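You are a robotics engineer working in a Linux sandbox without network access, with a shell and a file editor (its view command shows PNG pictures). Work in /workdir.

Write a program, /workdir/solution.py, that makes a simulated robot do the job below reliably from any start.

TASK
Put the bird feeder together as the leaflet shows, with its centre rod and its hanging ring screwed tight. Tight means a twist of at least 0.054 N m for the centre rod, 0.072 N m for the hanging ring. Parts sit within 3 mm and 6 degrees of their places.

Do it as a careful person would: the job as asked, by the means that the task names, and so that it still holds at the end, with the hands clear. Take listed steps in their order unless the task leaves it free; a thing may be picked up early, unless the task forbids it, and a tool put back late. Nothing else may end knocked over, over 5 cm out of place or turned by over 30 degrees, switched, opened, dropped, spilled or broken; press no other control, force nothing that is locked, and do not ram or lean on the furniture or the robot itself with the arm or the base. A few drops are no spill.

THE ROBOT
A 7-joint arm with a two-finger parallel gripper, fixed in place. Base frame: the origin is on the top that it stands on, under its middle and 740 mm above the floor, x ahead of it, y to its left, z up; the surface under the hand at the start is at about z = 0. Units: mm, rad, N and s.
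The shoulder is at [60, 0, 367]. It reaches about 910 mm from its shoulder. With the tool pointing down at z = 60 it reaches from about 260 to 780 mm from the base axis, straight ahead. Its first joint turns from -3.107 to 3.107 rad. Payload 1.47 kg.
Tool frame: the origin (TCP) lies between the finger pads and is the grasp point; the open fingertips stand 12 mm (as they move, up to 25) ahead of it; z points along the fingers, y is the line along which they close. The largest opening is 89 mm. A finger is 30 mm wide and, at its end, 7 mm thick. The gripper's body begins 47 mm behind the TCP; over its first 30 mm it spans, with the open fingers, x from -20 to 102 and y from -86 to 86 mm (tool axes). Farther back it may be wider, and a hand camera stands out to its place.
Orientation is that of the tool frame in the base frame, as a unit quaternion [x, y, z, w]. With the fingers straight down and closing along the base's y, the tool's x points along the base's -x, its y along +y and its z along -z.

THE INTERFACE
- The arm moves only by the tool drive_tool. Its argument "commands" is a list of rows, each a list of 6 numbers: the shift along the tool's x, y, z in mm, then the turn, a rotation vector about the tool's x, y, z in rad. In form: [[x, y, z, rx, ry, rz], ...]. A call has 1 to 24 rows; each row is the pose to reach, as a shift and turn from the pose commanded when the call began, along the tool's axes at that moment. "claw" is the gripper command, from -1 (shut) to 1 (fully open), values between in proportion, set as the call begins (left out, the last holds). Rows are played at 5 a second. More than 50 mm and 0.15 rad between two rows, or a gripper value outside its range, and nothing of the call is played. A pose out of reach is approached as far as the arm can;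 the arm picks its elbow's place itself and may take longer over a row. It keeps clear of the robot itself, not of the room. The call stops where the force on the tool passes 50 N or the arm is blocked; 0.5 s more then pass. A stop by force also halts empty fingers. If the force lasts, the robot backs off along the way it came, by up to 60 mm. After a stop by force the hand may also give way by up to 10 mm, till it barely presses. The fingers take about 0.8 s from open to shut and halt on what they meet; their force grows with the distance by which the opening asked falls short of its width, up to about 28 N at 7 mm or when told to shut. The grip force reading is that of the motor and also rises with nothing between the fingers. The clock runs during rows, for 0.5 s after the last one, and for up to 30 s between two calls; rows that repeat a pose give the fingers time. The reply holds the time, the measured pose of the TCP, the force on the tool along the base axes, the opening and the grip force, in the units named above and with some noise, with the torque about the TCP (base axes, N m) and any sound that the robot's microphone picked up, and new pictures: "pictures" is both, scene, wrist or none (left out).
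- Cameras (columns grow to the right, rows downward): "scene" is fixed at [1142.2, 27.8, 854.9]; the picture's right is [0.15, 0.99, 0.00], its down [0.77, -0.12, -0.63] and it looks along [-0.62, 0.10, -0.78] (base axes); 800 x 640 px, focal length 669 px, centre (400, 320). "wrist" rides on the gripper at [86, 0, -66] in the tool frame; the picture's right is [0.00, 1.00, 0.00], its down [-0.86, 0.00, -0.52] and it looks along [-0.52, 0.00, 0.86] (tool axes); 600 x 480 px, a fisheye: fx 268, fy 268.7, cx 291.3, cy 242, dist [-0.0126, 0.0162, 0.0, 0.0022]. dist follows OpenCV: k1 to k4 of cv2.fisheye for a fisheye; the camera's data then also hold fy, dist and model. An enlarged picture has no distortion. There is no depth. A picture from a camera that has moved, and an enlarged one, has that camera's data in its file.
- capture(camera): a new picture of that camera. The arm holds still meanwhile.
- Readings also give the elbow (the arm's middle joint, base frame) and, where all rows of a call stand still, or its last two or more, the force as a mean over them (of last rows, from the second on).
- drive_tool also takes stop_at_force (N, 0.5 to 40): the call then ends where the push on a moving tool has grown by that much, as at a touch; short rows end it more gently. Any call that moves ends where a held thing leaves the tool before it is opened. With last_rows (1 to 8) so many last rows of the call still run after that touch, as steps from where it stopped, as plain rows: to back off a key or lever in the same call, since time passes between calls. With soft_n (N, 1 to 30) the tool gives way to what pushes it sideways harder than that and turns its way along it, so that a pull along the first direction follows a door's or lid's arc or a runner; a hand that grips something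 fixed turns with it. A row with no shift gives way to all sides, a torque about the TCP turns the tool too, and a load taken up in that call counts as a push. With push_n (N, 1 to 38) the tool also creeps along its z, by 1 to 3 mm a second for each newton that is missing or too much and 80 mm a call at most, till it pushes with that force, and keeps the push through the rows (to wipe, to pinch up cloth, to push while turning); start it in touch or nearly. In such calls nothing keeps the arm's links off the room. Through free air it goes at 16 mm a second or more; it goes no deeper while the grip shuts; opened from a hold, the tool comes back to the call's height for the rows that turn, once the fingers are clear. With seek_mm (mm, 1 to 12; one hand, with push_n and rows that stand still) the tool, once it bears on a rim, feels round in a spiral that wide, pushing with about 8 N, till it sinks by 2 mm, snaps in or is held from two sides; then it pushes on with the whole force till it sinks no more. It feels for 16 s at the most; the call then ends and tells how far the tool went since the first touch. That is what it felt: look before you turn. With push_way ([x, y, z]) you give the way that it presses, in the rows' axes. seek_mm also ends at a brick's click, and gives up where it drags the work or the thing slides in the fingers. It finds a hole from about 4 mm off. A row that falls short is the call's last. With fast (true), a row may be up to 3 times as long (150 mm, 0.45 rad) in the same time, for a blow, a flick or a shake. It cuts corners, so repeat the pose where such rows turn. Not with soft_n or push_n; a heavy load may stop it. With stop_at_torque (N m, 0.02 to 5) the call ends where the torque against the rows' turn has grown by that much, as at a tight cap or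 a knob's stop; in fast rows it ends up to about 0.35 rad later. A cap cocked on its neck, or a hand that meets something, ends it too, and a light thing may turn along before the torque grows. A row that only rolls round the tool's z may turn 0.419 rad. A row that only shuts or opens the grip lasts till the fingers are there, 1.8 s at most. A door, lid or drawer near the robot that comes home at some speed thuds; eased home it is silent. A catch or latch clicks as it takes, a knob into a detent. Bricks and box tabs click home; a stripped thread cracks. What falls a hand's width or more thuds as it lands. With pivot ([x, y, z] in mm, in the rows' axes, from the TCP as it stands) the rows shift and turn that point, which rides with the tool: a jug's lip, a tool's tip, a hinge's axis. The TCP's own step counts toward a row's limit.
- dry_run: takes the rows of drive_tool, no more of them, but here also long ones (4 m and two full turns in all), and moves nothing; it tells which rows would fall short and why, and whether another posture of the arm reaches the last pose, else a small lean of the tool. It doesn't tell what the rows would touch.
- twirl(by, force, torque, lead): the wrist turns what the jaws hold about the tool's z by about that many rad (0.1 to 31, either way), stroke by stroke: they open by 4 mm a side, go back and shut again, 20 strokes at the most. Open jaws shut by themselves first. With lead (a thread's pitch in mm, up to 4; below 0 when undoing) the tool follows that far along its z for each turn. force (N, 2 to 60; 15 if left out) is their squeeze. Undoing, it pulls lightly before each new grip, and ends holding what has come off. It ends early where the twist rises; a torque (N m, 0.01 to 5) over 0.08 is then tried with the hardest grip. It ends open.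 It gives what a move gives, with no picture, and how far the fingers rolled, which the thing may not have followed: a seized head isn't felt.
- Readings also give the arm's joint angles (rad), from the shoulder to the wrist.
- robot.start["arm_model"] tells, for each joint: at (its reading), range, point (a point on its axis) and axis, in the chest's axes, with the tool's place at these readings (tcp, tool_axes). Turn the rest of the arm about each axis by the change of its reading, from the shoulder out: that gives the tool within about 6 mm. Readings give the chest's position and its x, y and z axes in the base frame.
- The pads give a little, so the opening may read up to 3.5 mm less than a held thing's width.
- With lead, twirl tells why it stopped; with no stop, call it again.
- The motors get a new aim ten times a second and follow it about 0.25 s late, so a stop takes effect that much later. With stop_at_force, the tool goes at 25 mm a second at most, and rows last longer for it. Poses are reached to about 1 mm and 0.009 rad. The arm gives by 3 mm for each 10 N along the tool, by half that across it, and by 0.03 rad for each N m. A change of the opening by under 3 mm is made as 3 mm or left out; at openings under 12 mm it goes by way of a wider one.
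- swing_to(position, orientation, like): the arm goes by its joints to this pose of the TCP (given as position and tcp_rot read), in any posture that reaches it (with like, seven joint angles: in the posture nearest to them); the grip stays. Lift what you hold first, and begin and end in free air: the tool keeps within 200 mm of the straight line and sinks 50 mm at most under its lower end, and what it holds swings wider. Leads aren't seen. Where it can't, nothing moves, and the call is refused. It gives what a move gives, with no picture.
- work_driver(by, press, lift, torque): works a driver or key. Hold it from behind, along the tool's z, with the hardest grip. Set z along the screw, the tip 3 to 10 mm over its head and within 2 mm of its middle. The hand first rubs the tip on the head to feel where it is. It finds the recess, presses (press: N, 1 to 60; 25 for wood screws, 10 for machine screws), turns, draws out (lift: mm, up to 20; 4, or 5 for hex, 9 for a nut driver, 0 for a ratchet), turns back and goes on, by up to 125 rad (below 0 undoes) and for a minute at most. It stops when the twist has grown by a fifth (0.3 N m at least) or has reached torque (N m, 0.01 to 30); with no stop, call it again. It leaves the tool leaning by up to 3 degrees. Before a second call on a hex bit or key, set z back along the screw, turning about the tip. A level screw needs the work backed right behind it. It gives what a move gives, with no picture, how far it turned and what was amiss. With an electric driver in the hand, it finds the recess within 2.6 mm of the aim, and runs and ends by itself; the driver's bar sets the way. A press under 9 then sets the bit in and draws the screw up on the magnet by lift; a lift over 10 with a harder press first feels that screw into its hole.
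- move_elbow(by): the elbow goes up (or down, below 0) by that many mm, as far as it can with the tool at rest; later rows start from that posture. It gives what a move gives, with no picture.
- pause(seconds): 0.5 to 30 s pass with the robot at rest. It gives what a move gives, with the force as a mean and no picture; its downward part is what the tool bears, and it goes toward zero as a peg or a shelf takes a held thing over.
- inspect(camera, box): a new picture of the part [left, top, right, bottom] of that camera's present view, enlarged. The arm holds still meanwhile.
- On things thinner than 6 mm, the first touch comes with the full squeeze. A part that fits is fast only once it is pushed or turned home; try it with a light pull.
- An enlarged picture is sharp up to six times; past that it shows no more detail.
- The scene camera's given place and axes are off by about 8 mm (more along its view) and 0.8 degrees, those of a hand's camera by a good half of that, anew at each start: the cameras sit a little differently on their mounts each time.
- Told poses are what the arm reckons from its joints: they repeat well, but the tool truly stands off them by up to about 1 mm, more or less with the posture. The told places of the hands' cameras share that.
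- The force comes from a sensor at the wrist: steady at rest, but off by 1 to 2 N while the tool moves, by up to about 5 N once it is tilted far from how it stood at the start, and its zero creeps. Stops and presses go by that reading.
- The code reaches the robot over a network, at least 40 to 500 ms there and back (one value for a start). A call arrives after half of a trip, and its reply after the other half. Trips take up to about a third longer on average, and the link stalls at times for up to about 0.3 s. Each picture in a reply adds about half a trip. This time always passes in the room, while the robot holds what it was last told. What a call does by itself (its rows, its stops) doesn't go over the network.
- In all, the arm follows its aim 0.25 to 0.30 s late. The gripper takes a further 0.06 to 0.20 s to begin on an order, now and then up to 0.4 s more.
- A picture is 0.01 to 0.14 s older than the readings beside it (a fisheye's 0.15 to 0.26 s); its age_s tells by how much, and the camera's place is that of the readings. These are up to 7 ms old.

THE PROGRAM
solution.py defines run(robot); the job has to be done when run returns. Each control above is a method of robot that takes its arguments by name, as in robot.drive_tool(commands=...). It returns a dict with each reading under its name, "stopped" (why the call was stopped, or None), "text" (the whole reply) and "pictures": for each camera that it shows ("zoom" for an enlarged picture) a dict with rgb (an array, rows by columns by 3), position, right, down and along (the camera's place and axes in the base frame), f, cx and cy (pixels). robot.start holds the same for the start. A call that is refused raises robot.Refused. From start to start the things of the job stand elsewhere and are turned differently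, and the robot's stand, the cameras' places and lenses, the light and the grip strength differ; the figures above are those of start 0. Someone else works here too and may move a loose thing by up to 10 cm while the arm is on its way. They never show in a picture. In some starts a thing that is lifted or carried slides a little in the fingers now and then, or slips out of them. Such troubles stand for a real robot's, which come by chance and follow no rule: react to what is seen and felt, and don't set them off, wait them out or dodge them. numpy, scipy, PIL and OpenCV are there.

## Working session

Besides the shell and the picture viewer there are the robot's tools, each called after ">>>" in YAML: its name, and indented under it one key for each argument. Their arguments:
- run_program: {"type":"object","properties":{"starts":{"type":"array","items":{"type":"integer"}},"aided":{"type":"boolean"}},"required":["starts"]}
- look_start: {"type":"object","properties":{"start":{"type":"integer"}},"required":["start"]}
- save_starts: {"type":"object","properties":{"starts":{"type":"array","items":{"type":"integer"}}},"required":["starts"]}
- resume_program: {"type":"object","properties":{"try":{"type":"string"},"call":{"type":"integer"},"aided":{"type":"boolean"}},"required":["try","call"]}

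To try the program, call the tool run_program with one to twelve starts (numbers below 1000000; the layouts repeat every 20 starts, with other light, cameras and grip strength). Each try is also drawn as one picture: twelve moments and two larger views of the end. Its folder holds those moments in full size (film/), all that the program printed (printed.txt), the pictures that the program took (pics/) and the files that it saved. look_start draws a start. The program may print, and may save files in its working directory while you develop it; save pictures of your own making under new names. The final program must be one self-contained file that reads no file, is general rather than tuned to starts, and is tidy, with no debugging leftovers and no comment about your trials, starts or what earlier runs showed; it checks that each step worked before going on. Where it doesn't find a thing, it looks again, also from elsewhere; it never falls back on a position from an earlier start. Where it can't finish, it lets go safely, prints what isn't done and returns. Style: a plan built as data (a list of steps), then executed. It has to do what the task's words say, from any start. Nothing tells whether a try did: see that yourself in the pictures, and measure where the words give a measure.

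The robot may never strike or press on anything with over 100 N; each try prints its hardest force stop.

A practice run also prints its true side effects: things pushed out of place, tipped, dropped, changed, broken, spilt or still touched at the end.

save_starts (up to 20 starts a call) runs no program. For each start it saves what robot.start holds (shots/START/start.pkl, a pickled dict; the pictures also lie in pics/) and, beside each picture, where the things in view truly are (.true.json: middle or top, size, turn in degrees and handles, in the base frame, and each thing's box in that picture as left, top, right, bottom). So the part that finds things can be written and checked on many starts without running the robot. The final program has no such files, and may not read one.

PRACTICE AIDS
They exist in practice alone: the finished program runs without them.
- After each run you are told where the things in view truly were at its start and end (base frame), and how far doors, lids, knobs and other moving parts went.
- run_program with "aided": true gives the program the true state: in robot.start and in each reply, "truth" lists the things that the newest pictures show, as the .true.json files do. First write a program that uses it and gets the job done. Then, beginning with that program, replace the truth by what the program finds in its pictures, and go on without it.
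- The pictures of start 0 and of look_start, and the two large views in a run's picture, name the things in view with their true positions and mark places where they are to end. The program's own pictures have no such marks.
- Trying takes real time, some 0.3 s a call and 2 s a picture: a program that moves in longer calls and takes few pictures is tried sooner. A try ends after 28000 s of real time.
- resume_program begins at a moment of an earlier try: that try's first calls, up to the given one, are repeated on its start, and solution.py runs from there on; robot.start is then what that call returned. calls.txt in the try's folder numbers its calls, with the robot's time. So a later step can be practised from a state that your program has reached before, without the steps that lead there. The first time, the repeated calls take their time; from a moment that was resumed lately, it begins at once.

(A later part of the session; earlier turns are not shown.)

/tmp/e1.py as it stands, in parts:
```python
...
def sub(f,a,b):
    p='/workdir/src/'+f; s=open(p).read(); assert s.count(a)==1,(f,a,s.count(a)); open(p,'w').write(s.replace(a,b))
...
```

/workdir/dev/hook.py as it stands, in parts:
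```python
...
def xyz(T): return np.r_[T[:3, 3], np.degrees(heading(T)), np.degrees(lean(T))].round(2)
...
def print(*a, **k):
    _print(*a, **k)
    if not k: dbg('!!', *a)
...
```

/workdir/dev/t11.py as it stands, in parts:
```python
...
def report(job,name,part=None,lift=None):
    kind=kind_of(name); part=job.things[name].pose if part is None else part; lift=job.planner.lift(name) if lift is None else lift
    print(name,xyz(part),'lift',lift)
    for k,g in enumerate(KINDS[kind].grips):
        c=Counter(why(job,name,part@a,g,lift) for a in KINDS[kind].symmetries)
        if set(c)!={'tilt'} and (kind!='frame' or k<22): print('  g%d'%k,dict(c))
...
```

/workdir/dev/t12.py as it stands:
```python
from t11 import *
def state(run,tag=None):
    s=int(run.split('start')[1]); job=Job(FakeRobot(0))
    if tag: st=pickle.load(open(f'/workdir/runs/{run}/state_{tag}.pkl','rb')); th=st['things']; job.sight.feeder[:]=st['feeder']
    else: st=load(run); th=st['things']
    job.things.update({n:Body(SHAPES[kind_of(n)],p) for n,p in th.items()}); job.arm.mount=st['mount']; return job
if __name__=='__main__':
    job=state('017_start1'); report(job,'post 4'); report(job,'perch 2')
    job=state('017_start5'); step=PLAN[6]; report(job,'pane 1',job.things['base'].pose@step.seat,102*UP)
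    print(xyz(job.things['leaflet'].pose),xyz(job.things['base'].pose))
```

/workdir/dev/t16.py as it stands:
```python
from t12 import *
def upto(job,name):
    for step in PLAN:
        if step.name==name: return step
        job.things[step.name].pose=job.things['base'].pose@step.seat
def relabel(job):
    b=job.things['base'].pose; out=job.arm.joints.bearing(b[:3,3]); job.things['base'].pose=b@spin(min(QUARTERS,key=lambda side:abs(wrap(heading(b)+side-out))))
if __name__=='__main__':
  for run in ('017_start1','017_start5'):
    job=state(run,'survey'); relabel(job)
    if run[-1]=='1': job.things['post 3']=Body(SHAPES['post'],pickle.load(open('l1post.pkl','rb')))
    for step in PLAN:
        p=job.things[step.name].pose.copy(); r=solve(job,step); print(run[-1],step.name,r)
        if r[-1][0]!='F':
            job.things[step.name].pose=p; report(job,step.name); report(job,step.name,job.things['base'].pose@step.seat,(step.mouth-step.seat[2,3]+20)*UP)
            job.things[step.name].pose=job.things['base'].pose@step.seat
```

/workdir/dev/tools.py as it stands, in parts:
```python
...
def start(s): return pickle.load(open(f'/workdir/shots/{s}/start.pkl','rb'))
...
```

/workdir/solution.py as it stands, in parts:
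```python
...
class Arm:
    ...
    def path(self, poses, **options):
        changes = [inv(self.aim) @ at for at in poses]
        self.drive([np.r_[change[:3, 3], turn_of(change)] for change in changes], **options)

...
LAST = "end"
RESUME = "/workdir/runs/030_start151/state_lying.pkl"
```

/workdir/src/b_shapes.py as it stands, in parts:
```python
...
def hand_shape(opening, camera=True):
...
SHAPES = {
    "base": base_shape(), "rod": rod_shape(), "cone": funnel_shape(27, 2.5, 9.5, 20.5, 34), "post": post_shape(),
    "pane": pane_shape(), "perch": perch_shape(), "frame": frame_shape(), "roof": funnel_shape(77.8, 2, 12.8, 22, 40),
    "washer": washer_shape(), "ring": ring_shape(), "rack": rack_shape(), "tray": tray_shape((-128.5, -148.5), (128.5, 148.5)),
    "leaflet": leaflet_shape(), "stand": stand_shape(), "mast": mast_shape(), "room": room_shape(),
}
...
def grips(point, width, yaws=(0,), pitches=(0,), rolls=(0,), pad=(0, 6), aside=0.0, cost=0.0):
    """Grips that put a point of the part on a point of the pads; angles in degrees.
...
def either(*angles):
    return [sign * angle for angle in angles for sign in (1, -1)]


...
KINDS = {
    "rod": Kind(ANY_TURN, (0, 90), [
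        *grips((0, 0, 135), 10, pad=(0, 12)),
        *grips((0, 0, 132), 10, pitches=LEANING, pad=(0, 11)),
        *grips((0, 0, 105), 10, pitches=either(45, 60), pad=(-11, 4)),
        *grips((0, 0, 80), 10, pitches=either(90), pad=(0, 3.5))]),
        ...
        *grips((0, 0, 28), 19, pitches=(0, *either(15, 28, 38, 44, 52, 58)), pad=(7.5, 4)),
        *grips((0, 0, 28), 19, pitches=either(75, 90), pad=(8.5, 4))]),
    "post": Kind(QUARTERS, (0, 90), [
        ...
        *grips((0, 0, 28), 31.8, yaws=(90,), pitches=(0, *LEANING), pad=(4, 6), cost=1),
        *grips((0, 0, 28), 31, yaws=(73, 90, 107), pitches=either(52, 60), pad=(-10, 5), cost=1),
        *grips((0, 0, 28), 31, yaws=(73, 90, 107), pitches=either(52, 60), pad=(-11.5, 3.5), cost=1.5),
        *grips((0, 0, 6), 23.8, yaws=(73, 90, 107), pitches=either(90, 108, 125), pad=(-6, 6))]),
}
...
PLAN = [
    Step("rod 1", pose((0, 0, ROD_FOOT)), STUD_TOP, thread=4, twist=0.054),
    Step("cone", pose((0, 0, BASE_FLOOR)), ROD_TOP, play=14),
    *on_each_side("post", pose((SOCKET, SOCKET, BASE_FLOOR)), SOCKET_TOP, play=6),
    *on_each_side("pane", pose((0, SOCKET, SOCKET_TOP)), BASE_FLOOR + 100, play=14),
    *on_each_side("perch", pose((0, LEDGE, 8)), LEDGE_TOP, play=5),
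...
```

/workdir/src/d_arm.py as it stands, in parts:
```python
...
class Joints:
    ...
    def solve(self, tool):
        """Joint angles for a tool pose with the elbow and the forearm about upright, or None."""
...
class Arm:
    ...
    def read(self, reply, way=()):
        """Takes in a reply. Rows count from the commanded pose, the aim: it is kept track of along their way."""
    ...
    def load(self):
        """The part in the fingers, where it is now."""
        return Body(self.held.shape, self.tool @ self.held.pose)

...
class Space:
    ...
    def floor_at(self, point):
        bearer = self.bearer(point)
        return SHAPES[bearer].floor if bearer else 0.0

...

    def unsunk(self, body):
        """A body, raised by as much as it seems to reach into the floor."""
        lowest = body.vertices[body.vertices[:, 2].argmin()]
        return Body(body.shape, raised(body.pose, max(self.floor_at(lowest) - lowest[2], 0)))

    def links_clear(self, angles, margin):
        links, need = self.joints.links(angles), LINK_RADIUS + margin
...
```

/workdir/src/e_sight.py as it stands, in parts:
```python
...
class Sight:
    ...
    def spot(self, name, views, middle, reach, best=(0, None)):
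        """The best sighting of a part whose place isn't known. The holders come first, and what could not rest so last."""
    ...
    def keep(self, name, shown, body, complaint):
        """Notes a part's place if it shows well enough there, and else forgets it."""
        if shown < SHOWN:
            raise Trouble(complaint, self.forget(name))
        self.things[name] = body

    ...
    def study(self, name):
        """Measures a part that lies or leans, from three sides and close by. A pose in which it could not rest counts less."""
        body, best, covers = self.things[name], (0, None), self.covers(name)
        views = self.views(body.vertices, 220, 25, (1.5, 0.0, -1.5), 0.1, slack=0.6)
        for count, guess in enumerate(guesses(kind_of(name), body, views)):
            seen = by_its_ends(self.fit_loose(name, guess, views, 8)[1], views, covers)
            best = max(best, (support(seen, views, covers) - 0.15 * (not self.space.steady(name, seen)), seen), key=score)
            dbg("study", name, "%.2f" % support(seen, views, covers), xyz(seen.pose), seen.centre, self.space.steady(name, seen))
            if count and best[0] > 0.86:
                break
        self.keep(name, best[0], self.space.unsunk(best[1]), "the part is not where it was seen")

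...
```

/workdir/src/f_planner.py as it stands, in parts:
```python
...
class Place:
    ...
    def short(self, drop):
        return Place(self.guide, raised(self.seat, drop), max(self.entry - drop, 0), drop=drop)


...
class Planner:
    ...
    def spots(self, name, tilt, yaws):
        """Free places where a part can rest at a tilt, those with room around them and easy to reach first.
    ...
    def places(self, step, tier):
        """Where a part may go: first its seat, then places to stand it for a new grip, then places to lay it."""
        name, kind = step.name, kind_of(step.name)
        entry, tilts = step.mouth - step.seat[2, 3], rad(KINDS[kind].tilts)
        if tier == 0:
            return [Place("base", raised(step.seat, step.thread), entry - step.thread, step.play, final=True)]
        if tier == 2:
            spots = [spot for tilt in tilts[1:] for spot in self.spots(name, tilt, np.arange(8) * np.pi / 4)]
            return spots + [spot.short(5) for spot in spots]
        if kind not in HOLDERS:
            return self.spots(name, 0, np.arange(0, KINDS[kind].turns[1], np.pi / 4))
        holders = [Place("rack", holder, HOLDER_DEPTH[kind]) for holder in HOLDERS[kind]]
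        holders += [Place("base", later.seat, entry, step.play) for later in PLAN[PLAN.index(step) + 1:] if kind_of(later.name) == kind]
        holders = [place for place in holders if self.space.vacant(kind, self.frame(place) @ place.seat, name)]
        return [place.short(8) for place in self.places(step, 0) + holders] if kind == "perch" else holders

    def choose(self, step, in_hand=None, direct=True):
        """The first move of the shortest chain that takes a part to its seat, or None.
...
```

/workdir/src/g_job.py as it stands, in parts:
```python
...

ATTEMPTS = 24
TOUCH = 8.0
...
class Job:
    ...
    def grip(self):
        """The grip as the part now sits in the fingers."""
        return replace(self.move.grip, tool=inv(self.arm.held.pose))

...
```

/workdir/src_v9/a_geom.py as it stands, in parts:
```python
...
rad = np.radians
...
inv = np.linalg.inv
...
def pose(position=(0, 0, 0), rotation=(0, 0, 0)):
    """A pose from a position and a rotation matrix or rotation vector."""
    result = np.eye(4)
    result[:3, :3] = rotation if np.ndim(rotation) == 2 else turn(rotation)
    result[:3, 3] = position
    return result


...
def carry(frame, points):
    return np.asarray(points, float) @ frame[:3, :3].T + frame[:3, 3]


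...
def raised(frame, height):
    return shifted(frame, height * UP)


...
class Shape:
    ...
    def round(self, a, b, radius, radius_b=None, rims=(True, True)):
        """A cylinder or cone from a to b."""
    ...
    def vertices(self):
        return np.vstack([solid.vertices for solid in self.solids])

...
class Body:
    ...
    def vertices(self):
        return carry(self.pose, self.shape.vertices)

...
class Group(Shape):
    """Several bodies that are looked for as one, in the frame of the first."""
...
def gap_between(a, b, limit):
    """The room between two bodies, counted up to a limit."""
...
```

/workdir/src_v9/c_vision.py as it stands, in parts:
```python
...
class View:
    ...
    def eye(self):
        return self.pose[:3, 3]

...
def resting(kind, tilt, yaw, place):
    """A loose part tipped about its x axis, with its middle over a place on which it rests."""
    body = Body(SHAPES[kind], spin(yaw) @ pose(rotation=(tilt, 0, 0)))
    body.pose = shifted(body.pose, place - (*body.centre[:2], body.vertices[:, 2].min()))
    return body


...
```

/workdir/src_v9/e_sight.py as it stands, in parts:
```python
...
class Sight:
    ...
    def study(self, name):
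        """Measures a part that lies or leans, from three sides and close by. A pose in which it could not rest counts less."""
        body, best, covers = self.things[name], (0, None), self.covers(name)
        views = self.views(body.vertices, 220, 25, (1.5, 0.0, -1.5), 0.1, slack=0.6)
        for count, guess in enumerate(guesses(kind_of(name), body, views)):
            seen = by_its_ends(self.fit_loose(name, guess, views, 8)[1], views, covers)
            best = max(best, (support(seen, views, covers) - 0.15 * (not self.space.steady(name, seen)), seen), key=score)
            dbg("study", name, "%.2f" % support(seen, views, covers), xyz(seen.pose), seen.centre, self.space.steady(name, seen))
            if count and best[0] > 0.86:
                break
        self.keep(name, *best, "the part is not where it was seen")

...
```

```bash
cd /workdir; cat > /tmp/e94.py <<'EOF'
exec(open('/tmp/e1.py').read().split("sub('d_arm.py'")[0])
sub('b_shapes.py','''        *grips((0, 0, 28), 31, yaws=(73, 90, 107), pitches=either(52, 60), pad=(-10, 5), cost=1),
        *grips((0, 0, 28), 31, yaws=(73, 90, 107), pitches=either(52, 60), pad=(-11.5, 3.5), cost=1.5),
''','''        *grips((0, 0, 7), 23.8, yaws=(73, 90, 107), pitches=either(60), pad=(-10, 4)),
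''')
sub('b_shapes.py','''        *grips((0, 0, 28), 19, pitches=either(75, 90), pad=(8.5, 4))]),''','''        *grips((0, 0, 1.5), 54, pitches=either(60, 90, 119), pad=(0, 6), cost=2)]),''')
sub('d_arm.py','''    def unsunk(self, body):
        """A body, raised by as much as it seems to reach into the floor."""
        lowest = body.vertices[body.vertices[:, 2].argmin()]
        return Body(body.shape, raised(body.pose, max(self.floor_at(lowest) - lowest[2], 0)))

''','')
sub('e_sight.py','''self.keep(name, best[0], self.space.unsunk(best[1]), "the''','''self.keep(name, *best, "the''')
sub('f_planner.py','''            return self.spots(name, 0, np.arange(0, KINDS[kind].turns[1], np.pi / 4))
''','''            spots = self.spots(name, 0, np.arange(0, KINDS[kind].turns[1], np.pi / 4))
            return spots + [spot.short(18) for spot in spots]
''')
EOF
python3 /tmp/e94.py; cd dev; cat > t87.py <<'EOF'
from t16 import *
L=load('031_start151'); job=state('030_start151','washer'); G=KINDS['ring'].grips
for i in (8,17,39,50):
    P=L['views'][i]['things']['ring']; job.things['ring'].pose=P=raised(P,-1.3)
    print(i,xyz(P),P[:3,0].round(3),job.things['ring'].vertices[:,2].min().round(2))
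    m=job.planner.choose(PLAN[-1]); t=m.start@m.grip.tool
    print('  ',G.index(m.grip),m.place.final,xyz(t),t[:3,1].round(2),Body(hand_shape(round(m.grip.width)),t).vertices[:,2].min().round(1), solve(job,PLAN[-1]))
for k,g in enumerate(G):
    if k>=66: print(k, round(gap_between(Body(hand_shape(25),g.tool),Body(Group([Body(SHAPES['ring'],np.eye(4))]),np.eye(4)),5),1), end='; ')
EOF
timeout 500 python3 t87.py | head -90
```

```text
8 [ 646.76 -165.15   18.3  -141.97  105.81] [-0.75 -0.59 -0.29] 2.7
   74 False [ 646.03 -164.53   35.34  -47.21  177.78] [-0.73 -0.68 -0.01] 9.8 ['lie/g74(5s)', 'spot/g68', 'F/g46']
17 [447.31 177.81  14.38 -43.03 105.8 ] [ 0.7  -0.65  0.3 ] -1.3
   68 False [453.29 192.78  33.15  29.54 131.03] [ 0.7  -0.65  0.3 ] 2.4 ['spot/g68', 'F/g46']
39 [448.37 178.83  14.1  -41.67 105.67] [ 0.72 -0.64  0.28] -1.3
   68 False [454.23 193.62  33.04  32.17 131.58] [ 0.72 -0.64  0.28] 2.5 ['spot/g68', 'F/g46']
50 [448.45 178.14  14.55 -41.19 106.23] [ 0.72 -0.63  0.29] -1.3
   68 False [454.22 193.25  33.27  31.72 130.82] [ 0.72 -0.63  0.29] 2.6 ['spot/g68', 'F/g46']Traceback (most recent call last):
  File "/workdir/dev/t87.py", line 9, in <module>
    if k>=66: print(k, round(gap_between(Body(hand_shape(25),g.tool),Body(Group([Body(SHAPES['ring'],np.eye(4))]),np.eye(4)),5),1), end='; ')
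                             ~~~~~~~~~~~^^^^^^^^^^^^^^^^^^^^^^^^^^^^^^^^^^^^^^^^^^^^^^^^^^^^^^^^^^^^^^^^^^^^^^^^^^^^^^^^^^^^^^^
  File "/workdir/src/a_geom.py", line 294, in gap_between
    rough = norm(carry(there, centres_a)[:, None] - centres_b, axis=2) - radii_a[:, None] - radii_b
                 ~~~~~~~~~~~~~~~~~~~~~~~~~~~~~~~~~^~~~~~~~~~~
ValueError: operands could not be broadcast together with shapes (10,1,3) (0,) 
```

```bash
cd /workdir; python3 - <<'EOF'
import pickle,sys
sys.path.insert(0,'dev')
from t12 import load
st=pickle.load(open('/workdir/runs/030_start151/state_washer.pkl','rb')); st['things']['ring']=load('031_start151')['views'][8]['things']['ring']; st['call']=484
pickle.dump(st,open('/workdir/runs/030_start151/state_lying.pkl','wb'))
EOF
./b end 030_start151/state_lying.pkl; sed -i 's/^ATTEMPTS = 24/ATTEMPTS = 12/' solution.py; cd dev; (timeout 900 python3 t19.py 030_start165 2 cone 6 > /tmp/b.txt 2>&1 &)
```

```text
2305 solution.py
```

>>> resume_program:
  try: "030_start151"
  call: 484

```text
start 151: the program ran to its end; ended at 1385 s after 176 calls; force stops 0; side effects: none; picture: runs/033_start151/film.png
truly, at the start (base frame, mm): feeder base middle [558.0, 57.0, 13.0], turned 132.0 degrees; seed cone middle [716.0, -44.0, 21.0], turned 135.0 degrees; grooved post middle [431.0, 255.0, 54.0], turned 135.0 degrees; clear pane middle [161.0, 221.0, 44.0], turned 135.0 degrees; perch middle [258.0, 124.0, 25.0], turned 135.0 degrees; grooved post middle [397.0, 288.0, 54.0], turned 135.0 degrees; clear pane middle [194.0, 255.0, 44.0], turned 135.0 degrees; perch middle [181.0, 140.0, 21.0], turned 137.0 degrees; grooved post middle [363.0, 322.0, 54.0], turned 135.0 degrees; clear pane middle [227.0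, 288.0, 44.0], turned 135.0 degrees; perch middle [325.0, 190.0, 25.0], turned 135.0 degrees; grooved post middle [330.0, 356.0, 54.0], turned 135.0 degrees; clear pane middle [260.0, 321.0, 44.0], turned 135.0 degrees; perch middle [358.0, 223.0, 25.0], turned 135.0 degrees; top frame middle [805.0, -141.0, 16.0], turned 135.0 degrees; copper roof middle [631.0, -171.0, 24.0], turned 135.0 degrees
truly, at the end (base frame, mm): feeder base middle [559.0, 57.0, 13.0], turned 131.0 degrees; grooved post middle [563.0, 114.0, 58.0], turned 132.0 degrees; clear pane middle [589.0, 83.0, 66.0], turned 132.0 degrees; perch middle [621.0, 112.0, 29.0], turned 132.0 degrees; perch middle [497.0, 2.0, 29.0], turned -48.0 degrees; grooved post middle [503.0, 61.0, 58.0], turned 131.0 degrees; perch middle [614.0, -5.0, 29.0], turned 41.0 degrees; grooved post middle [616.0, 54.0, 58.0], turned 131.0 degrees; clear pane middle [533.0, 87.0, 66.0], turned 41.0 degrees; perch middle [504.0, 119.0, 29.0], turned -138.0 degrees; top frame middle [559.0, 57.0, 112.0], turned 131.0 degrees; copper roof middle [559.0, 57.0, 136.0], turned 156.0 degrees; rain washer middle [559.0, 57.0, 159.0], turned -133.0 degrees; hanging ring middle [559.0, 57.0, 185.0], turned -11.0 degrees; pane tray middle [291.0, 253.0, 15.0], turned 135.0 degrees; feeder leaflet middle [308.0, -180.0, 133.0], turned 136.0 degrees
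== ring call 649 real 969
review []
calls 174 pictures 33 real 989 s cpu 209 s MB 317
```

```bash
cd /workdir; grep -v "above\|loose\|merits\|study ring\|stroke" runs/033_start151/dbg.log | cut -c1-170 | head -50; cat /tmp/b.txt
```

```text
#493 p4 plan ring None grip 74 [ 645.91 -164.45   35.48  -47.25]
#497 p5 confirm ring 0.79 [-0.02  0.07 -0.06  0.36]
#500 p5 gap 23.2 [-1.5 -0.1 -0.2]
#506 p7 load 0.86 [-0.82  0.29 -0.07] [-0.13 -0.24 -0.51] ['0.84/264', '0.97/68']
#508 p7 lower [ 0.98 -0.68 -0.58] [-1.  -0.3  0.1]
#529 p13 plan ring None grip 70 [ 491.3  -115.04   34.03   -4.02]
#533 p14 confirm ring 0.90 [-1.51 -0.43  0.19  1.06]
#536 p14 gap 23.2 [-1.1 -0.2  0.3]
#538 p14 swing refused [363.33  72.28 227.3  106.95 120.09] [-0.34  0.12  0.01  2.44  0.79  1.43 -2.67]
#538 p14 swing refused [401.44 -51.78 122.5  106.95 120.09] [-0.62  0.61  0.08  2.06  0.58  1.4  -2.8 ]
#544 p16 load 0.83 [-0.69 -0.63 -0.15] [ 1.1  -0.16  0.52] ['0.96/250', '0.72/271']
#546 p16 lower [ 0.56 -0.08  0.24] [-1.4  0.2 -0.8]
#559 p19 plan ring final grip 0 [354.33  91.77  43.65 -21.75]
#563 p20 confirm ring 0.99 [-0.28  0.26  0.11  1.36]
#566 p20 gap 5.5 [-1.1  0.1 -0.1]
#572 p22 follow base 0.79 [ 0.53 -0.58  0.54  0.2 ]
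#573 p23 side view 0.81 [0.74 0.48 0.6 ] [-2.47 -1.8   2.73]
#573 p23 load 0.93 [-1.22  1.63 -0.35] [ 0.63  0.16 -1.13] ['0.92/119', '0.94/47']
#575 p23 lower [-0.28  0.02 -0.23] [-1.8 -0.2  0.5]
#576 p23 start thread 15 [-3.9 -0.6  1.4] [ 0.06 -0.17  0.02] None
#581 p25 follow base 0.82 [-0.71 -0.16  0.62 -0.08]
#585 p27 follow base 0.83 [ 0.48 -0.12  0.38  0.16]
#588 p27 gap 5.5 [-1.   0.5  0. ]
#592 p27 gap 5.5 [-1.4  0.1 -0.2]
#596 p27 gap 5.5 [-1.5 -0.1 -0.2]
#600 p27 gap 5.5 [-1.2  0.  -0.2]
#604 p27 gap 5.5 [-1.4 -0.1 -0.3]
#608 p27 gap 5.5 [-1.3  0.   0. ]
#612 p27 gap 5.5 [-1.1 -0.2  0. ]
#616 p27 gap 5.5 [-0.9 -0.1  0.1]
#620 p27 gap 5.5 [-1.7 -0.2  0.1]
#624 p27 gap 5.5 [-0.8  0.  -0.1]
#628 p27 gap 5.5 [-1.3 -0.1  0. ]
#632 p27 gap 5.5 [-1.  -0.1 -0.1]
#636 p27 gap 5.5 [-0.4  0.1  0.1]
#644 p27 twists [ 40.  60.  70. 100. 110. 130. 140.]
#644 p27 tight with 1.35 mm left
#649 p29 follow base 0.82 [ 0.03  0.    0.58 -0.38]
#649 p29 !! == ring call 649 real 969
#658 p32 follow base 0.79 [0.47 0.31 1.23 0.  ]
#658 p32 review {'base': (385, np.float64(0.87)), 'rod 1': (0, 0), 'cone': (0, 0), 'post 1': (39, np.float64(1.0)), 'post 2': (0, 0), 'post 3': (1, np.float64(0.0)), 'pos
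#658 p32 !! review []
#658 p32 !! calls 174 pictures 33 real 989 s cpu 209 s MB 317
5 cone 0 1 1 1 1 1 1
5 cone 119 X(375,-138,-135)[28s] X(493,-108,-94)[21s] X(364,-208,-126) X(440,-67,40) X(331,-162,-39) X(500,-48,-5)[21s]
```

```bash
cd /workdir/dev; cat > t90.py <<'EOF'
from t16 import *
job=state('030_start165','rod1'); G=KINDS['cone'].grips
for yaw in (0,90,180):
    p=np.array([400,-150,4.]); b=resting('cone',rad(119),rad(yaw),p); job.things['cone']=b
    print(yaw, job.space.floor_at(p), b.centre); report(job,'cone')
for k in range(13,len(G)):
    for a in KINDS['cone'].symmetries:
        t=b.pose@a@G[k].tool
        if t[2,2]<-.45 and abs(t[2,1])<.1:
            v=Body(hand_shape(round(G[k].opening)),t).vertices; print(k,t[2,2].round(2),v[:,2].min().round(1),carry(inv(t),v[v[:,2].argmin()]).round(0))
report(job,'cone',pose((400,-150,22)))
EOF
timeout 500 python3 t90.py
```

```text
0 4.0 [ 400.   -150.     20.58]
cone [ 400.   -135.13   28.83    0.    119.  ] lift [ 0.  0. 15.]
  g11 {'tilt': 21, 'table': 3}
  g12 {'tilt': 21, 'table': 3}
  g13 {'tilt': 21, 'table': 3}
  g14 {'tilt': 21, 'tray@0': 1, 'ok': 1, 'ikxxx': 1}
  g15 {'tilt': 17, 'table': 2, 'tray@0': 3, 'ok': 2}
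  g16 {'tilt': 17, 'table': 2, 'tray@0': 3, 'ok': 1, 'ikxxx': 1}
  g17 {'tilt': 15, 'table': 4, 'tray@0': 1, 'ok': 2, 'ptp': 1, 'ik--x': 1}
  g18 {'tilt': 15, 'table': 4, 'tray@0': 1, 'ok': 2, 'ptp': 1, 'ikxxx': 1}
90 4.0 [ 400.   -150.     20.58]
cone [ 385.13 -150.     28.83   90.    119.  ] lift [ 0.  0. 15.]
  g11 {'tilt': 21, 'table': 3}
  g12 {'tilt': 21, 'wrist': 3}
  g13 {'tilt': 21, 'table': 3}
  g14 {'tilt': 21, 'wrist': 3}
  g15 {'tilt': 17, 'table': 2, 'tray@0': 2, 'ok': 3}
  g16 {'tilt': 17, 'wrist': 7}
  g17 {'tilt': 15, 'table': 4, 'ok': 4, 'ptp': 1}
  g18 {'tilt': 15, 'wrist': 9}
180 4.0 [ 400.   -150.     20.58]
cone [ 400.   -164.87   28.83  180.    119.  ] lift [ 0.  0. 15.]
  g11 {'tilt': 21, 'table': 3}
  g12 {'tilt': 21, 'table': 3}
  g13 {'tilt': 21, 'table': 3}
  g14 {'tilt': 21, 'ikxxx': 1, 'rod 1@2': 1, 'links': 1}
  g15 {'tilt': 17, 'table': 2, 'tray@0': 2, 'ok': 3}
  g16 {'tilt': 17, 'table': 2, 'tray@0': 2, 'ikxxx': 1, 'ok': 2}
  g17 {'tilt': 15, 'wrist': 2, 'ikxxx': 1, 'ptp': 1, 'ok': 3, 'table': 2}
  g18 {'tilt': 15, 'table': 4, 'ok': 4, 'ptp': 1}
13 -0.52 -12.1 [ 95. -14. -64.]
14 -0.52 14.3 [-16. -39.  17.]
15 -0.87 18.6 [ 13. -32.  20.]
16 -0.87 18.6 [-12.  32.  20.]
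17 -1.0 24.1 [ 12. -39.  20.]
18 -1.0 24.1 [-12.  32.  20.]
cone [ 400. -150.   22.    0.    0.] lift [ 0.  0. 15.]
  g0 {'ok': 20, 'wrist': 4}
  g1 {'ptp': 2, 'ok': 18, 'wrist': 4}
  g2 {'ok': 20, 'wrist': 4}
  g3 {'ok': 19, 'wrist': 5}
  g4 {'ok': 21, 'wrist': 3}
  g5 {'ok': 16, 'wrist': 6, 'ik--x': 2}
  g6 {'ok': 22, 'wrist': 2}
  g7 {'ikx--': 1, 'ok': 14, 'wrist': 6, 'links': 2, 'ikxx-': 1}
  g8 {'ok': 20, 'links': 2, 'wrist': 2}
  g9 {'ikxxx': 2, 'ikxx-': 2, 'ikx--': 2, 'ok': 8, 'wrist': 6, 'links': 2, 'ik--x': 2}
  g10 {'ok': 20, 'links': 2, 'wrist': 2}
  g11 {'ikxxx': 6, 'ikxx-': 2, 'ok': 7, 'wrist': 6, 'links': 1, 'rod 1@2': 2}
  g12 {'ok': 17, 'base@0': 4, 'wrist': 2, 'frame@0': 1}
  g13 {'ikxxx': 3, 'ikx--': 1, 'ok': 6, 'wrist': 6, 'links': 1, 'base@0': 1, 'tray@0': 5, 'ikxx-': 1}
  g14 {'table': 22, 'wrist': 2}
```

```bash
cd /workdir; sed -i 's/return spots + \[spot.short(18) for spot in spots\]/return spots + [spot.short(drop) for drop in (18, 44) for spot in spots]/' src/f_planner.py; sed -i 's/54, pitches=either(60, 90, 119), pad=(0, 6), cost=2)/54, pitches=(-60, *either(90, 119)), pad=(0, 6), cost=2)/' src/b_shapes.py; cd dev; (timeout 560 python3 t19.py 030_start151 1 cone,ring 6 > /tmp/a.txt 2>&1 &) ; timeout 560 python3 t19.py 030_start165 2 cone,ring 6 > /tmp/b.txt 2>&1; sleep 20; cat /tmp/a.txt /tmp/b.txt
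```

```text
1 cone 0 1 1 1 1 1 1
1 cone 119 3 2 2 3 2 3
1 ring 0 1 1 1 1 1 1
1 ring 108 2 3 3 X(751,-334,130) 2 2
5 cone 0 1 1 1 1 1 1
5 cone 119 3 3 3 3 3 2
5 ring 0 1 1 1 1 1 1
5 ring 108 X(30,-130,93) X(150,-104,175) X(31,-142,-54) 2 2 2
```

```bash
cd /workdir; rm -rf src_v10; cp -r src src_v10; ./b end
```

```text
2305 solution.py
```

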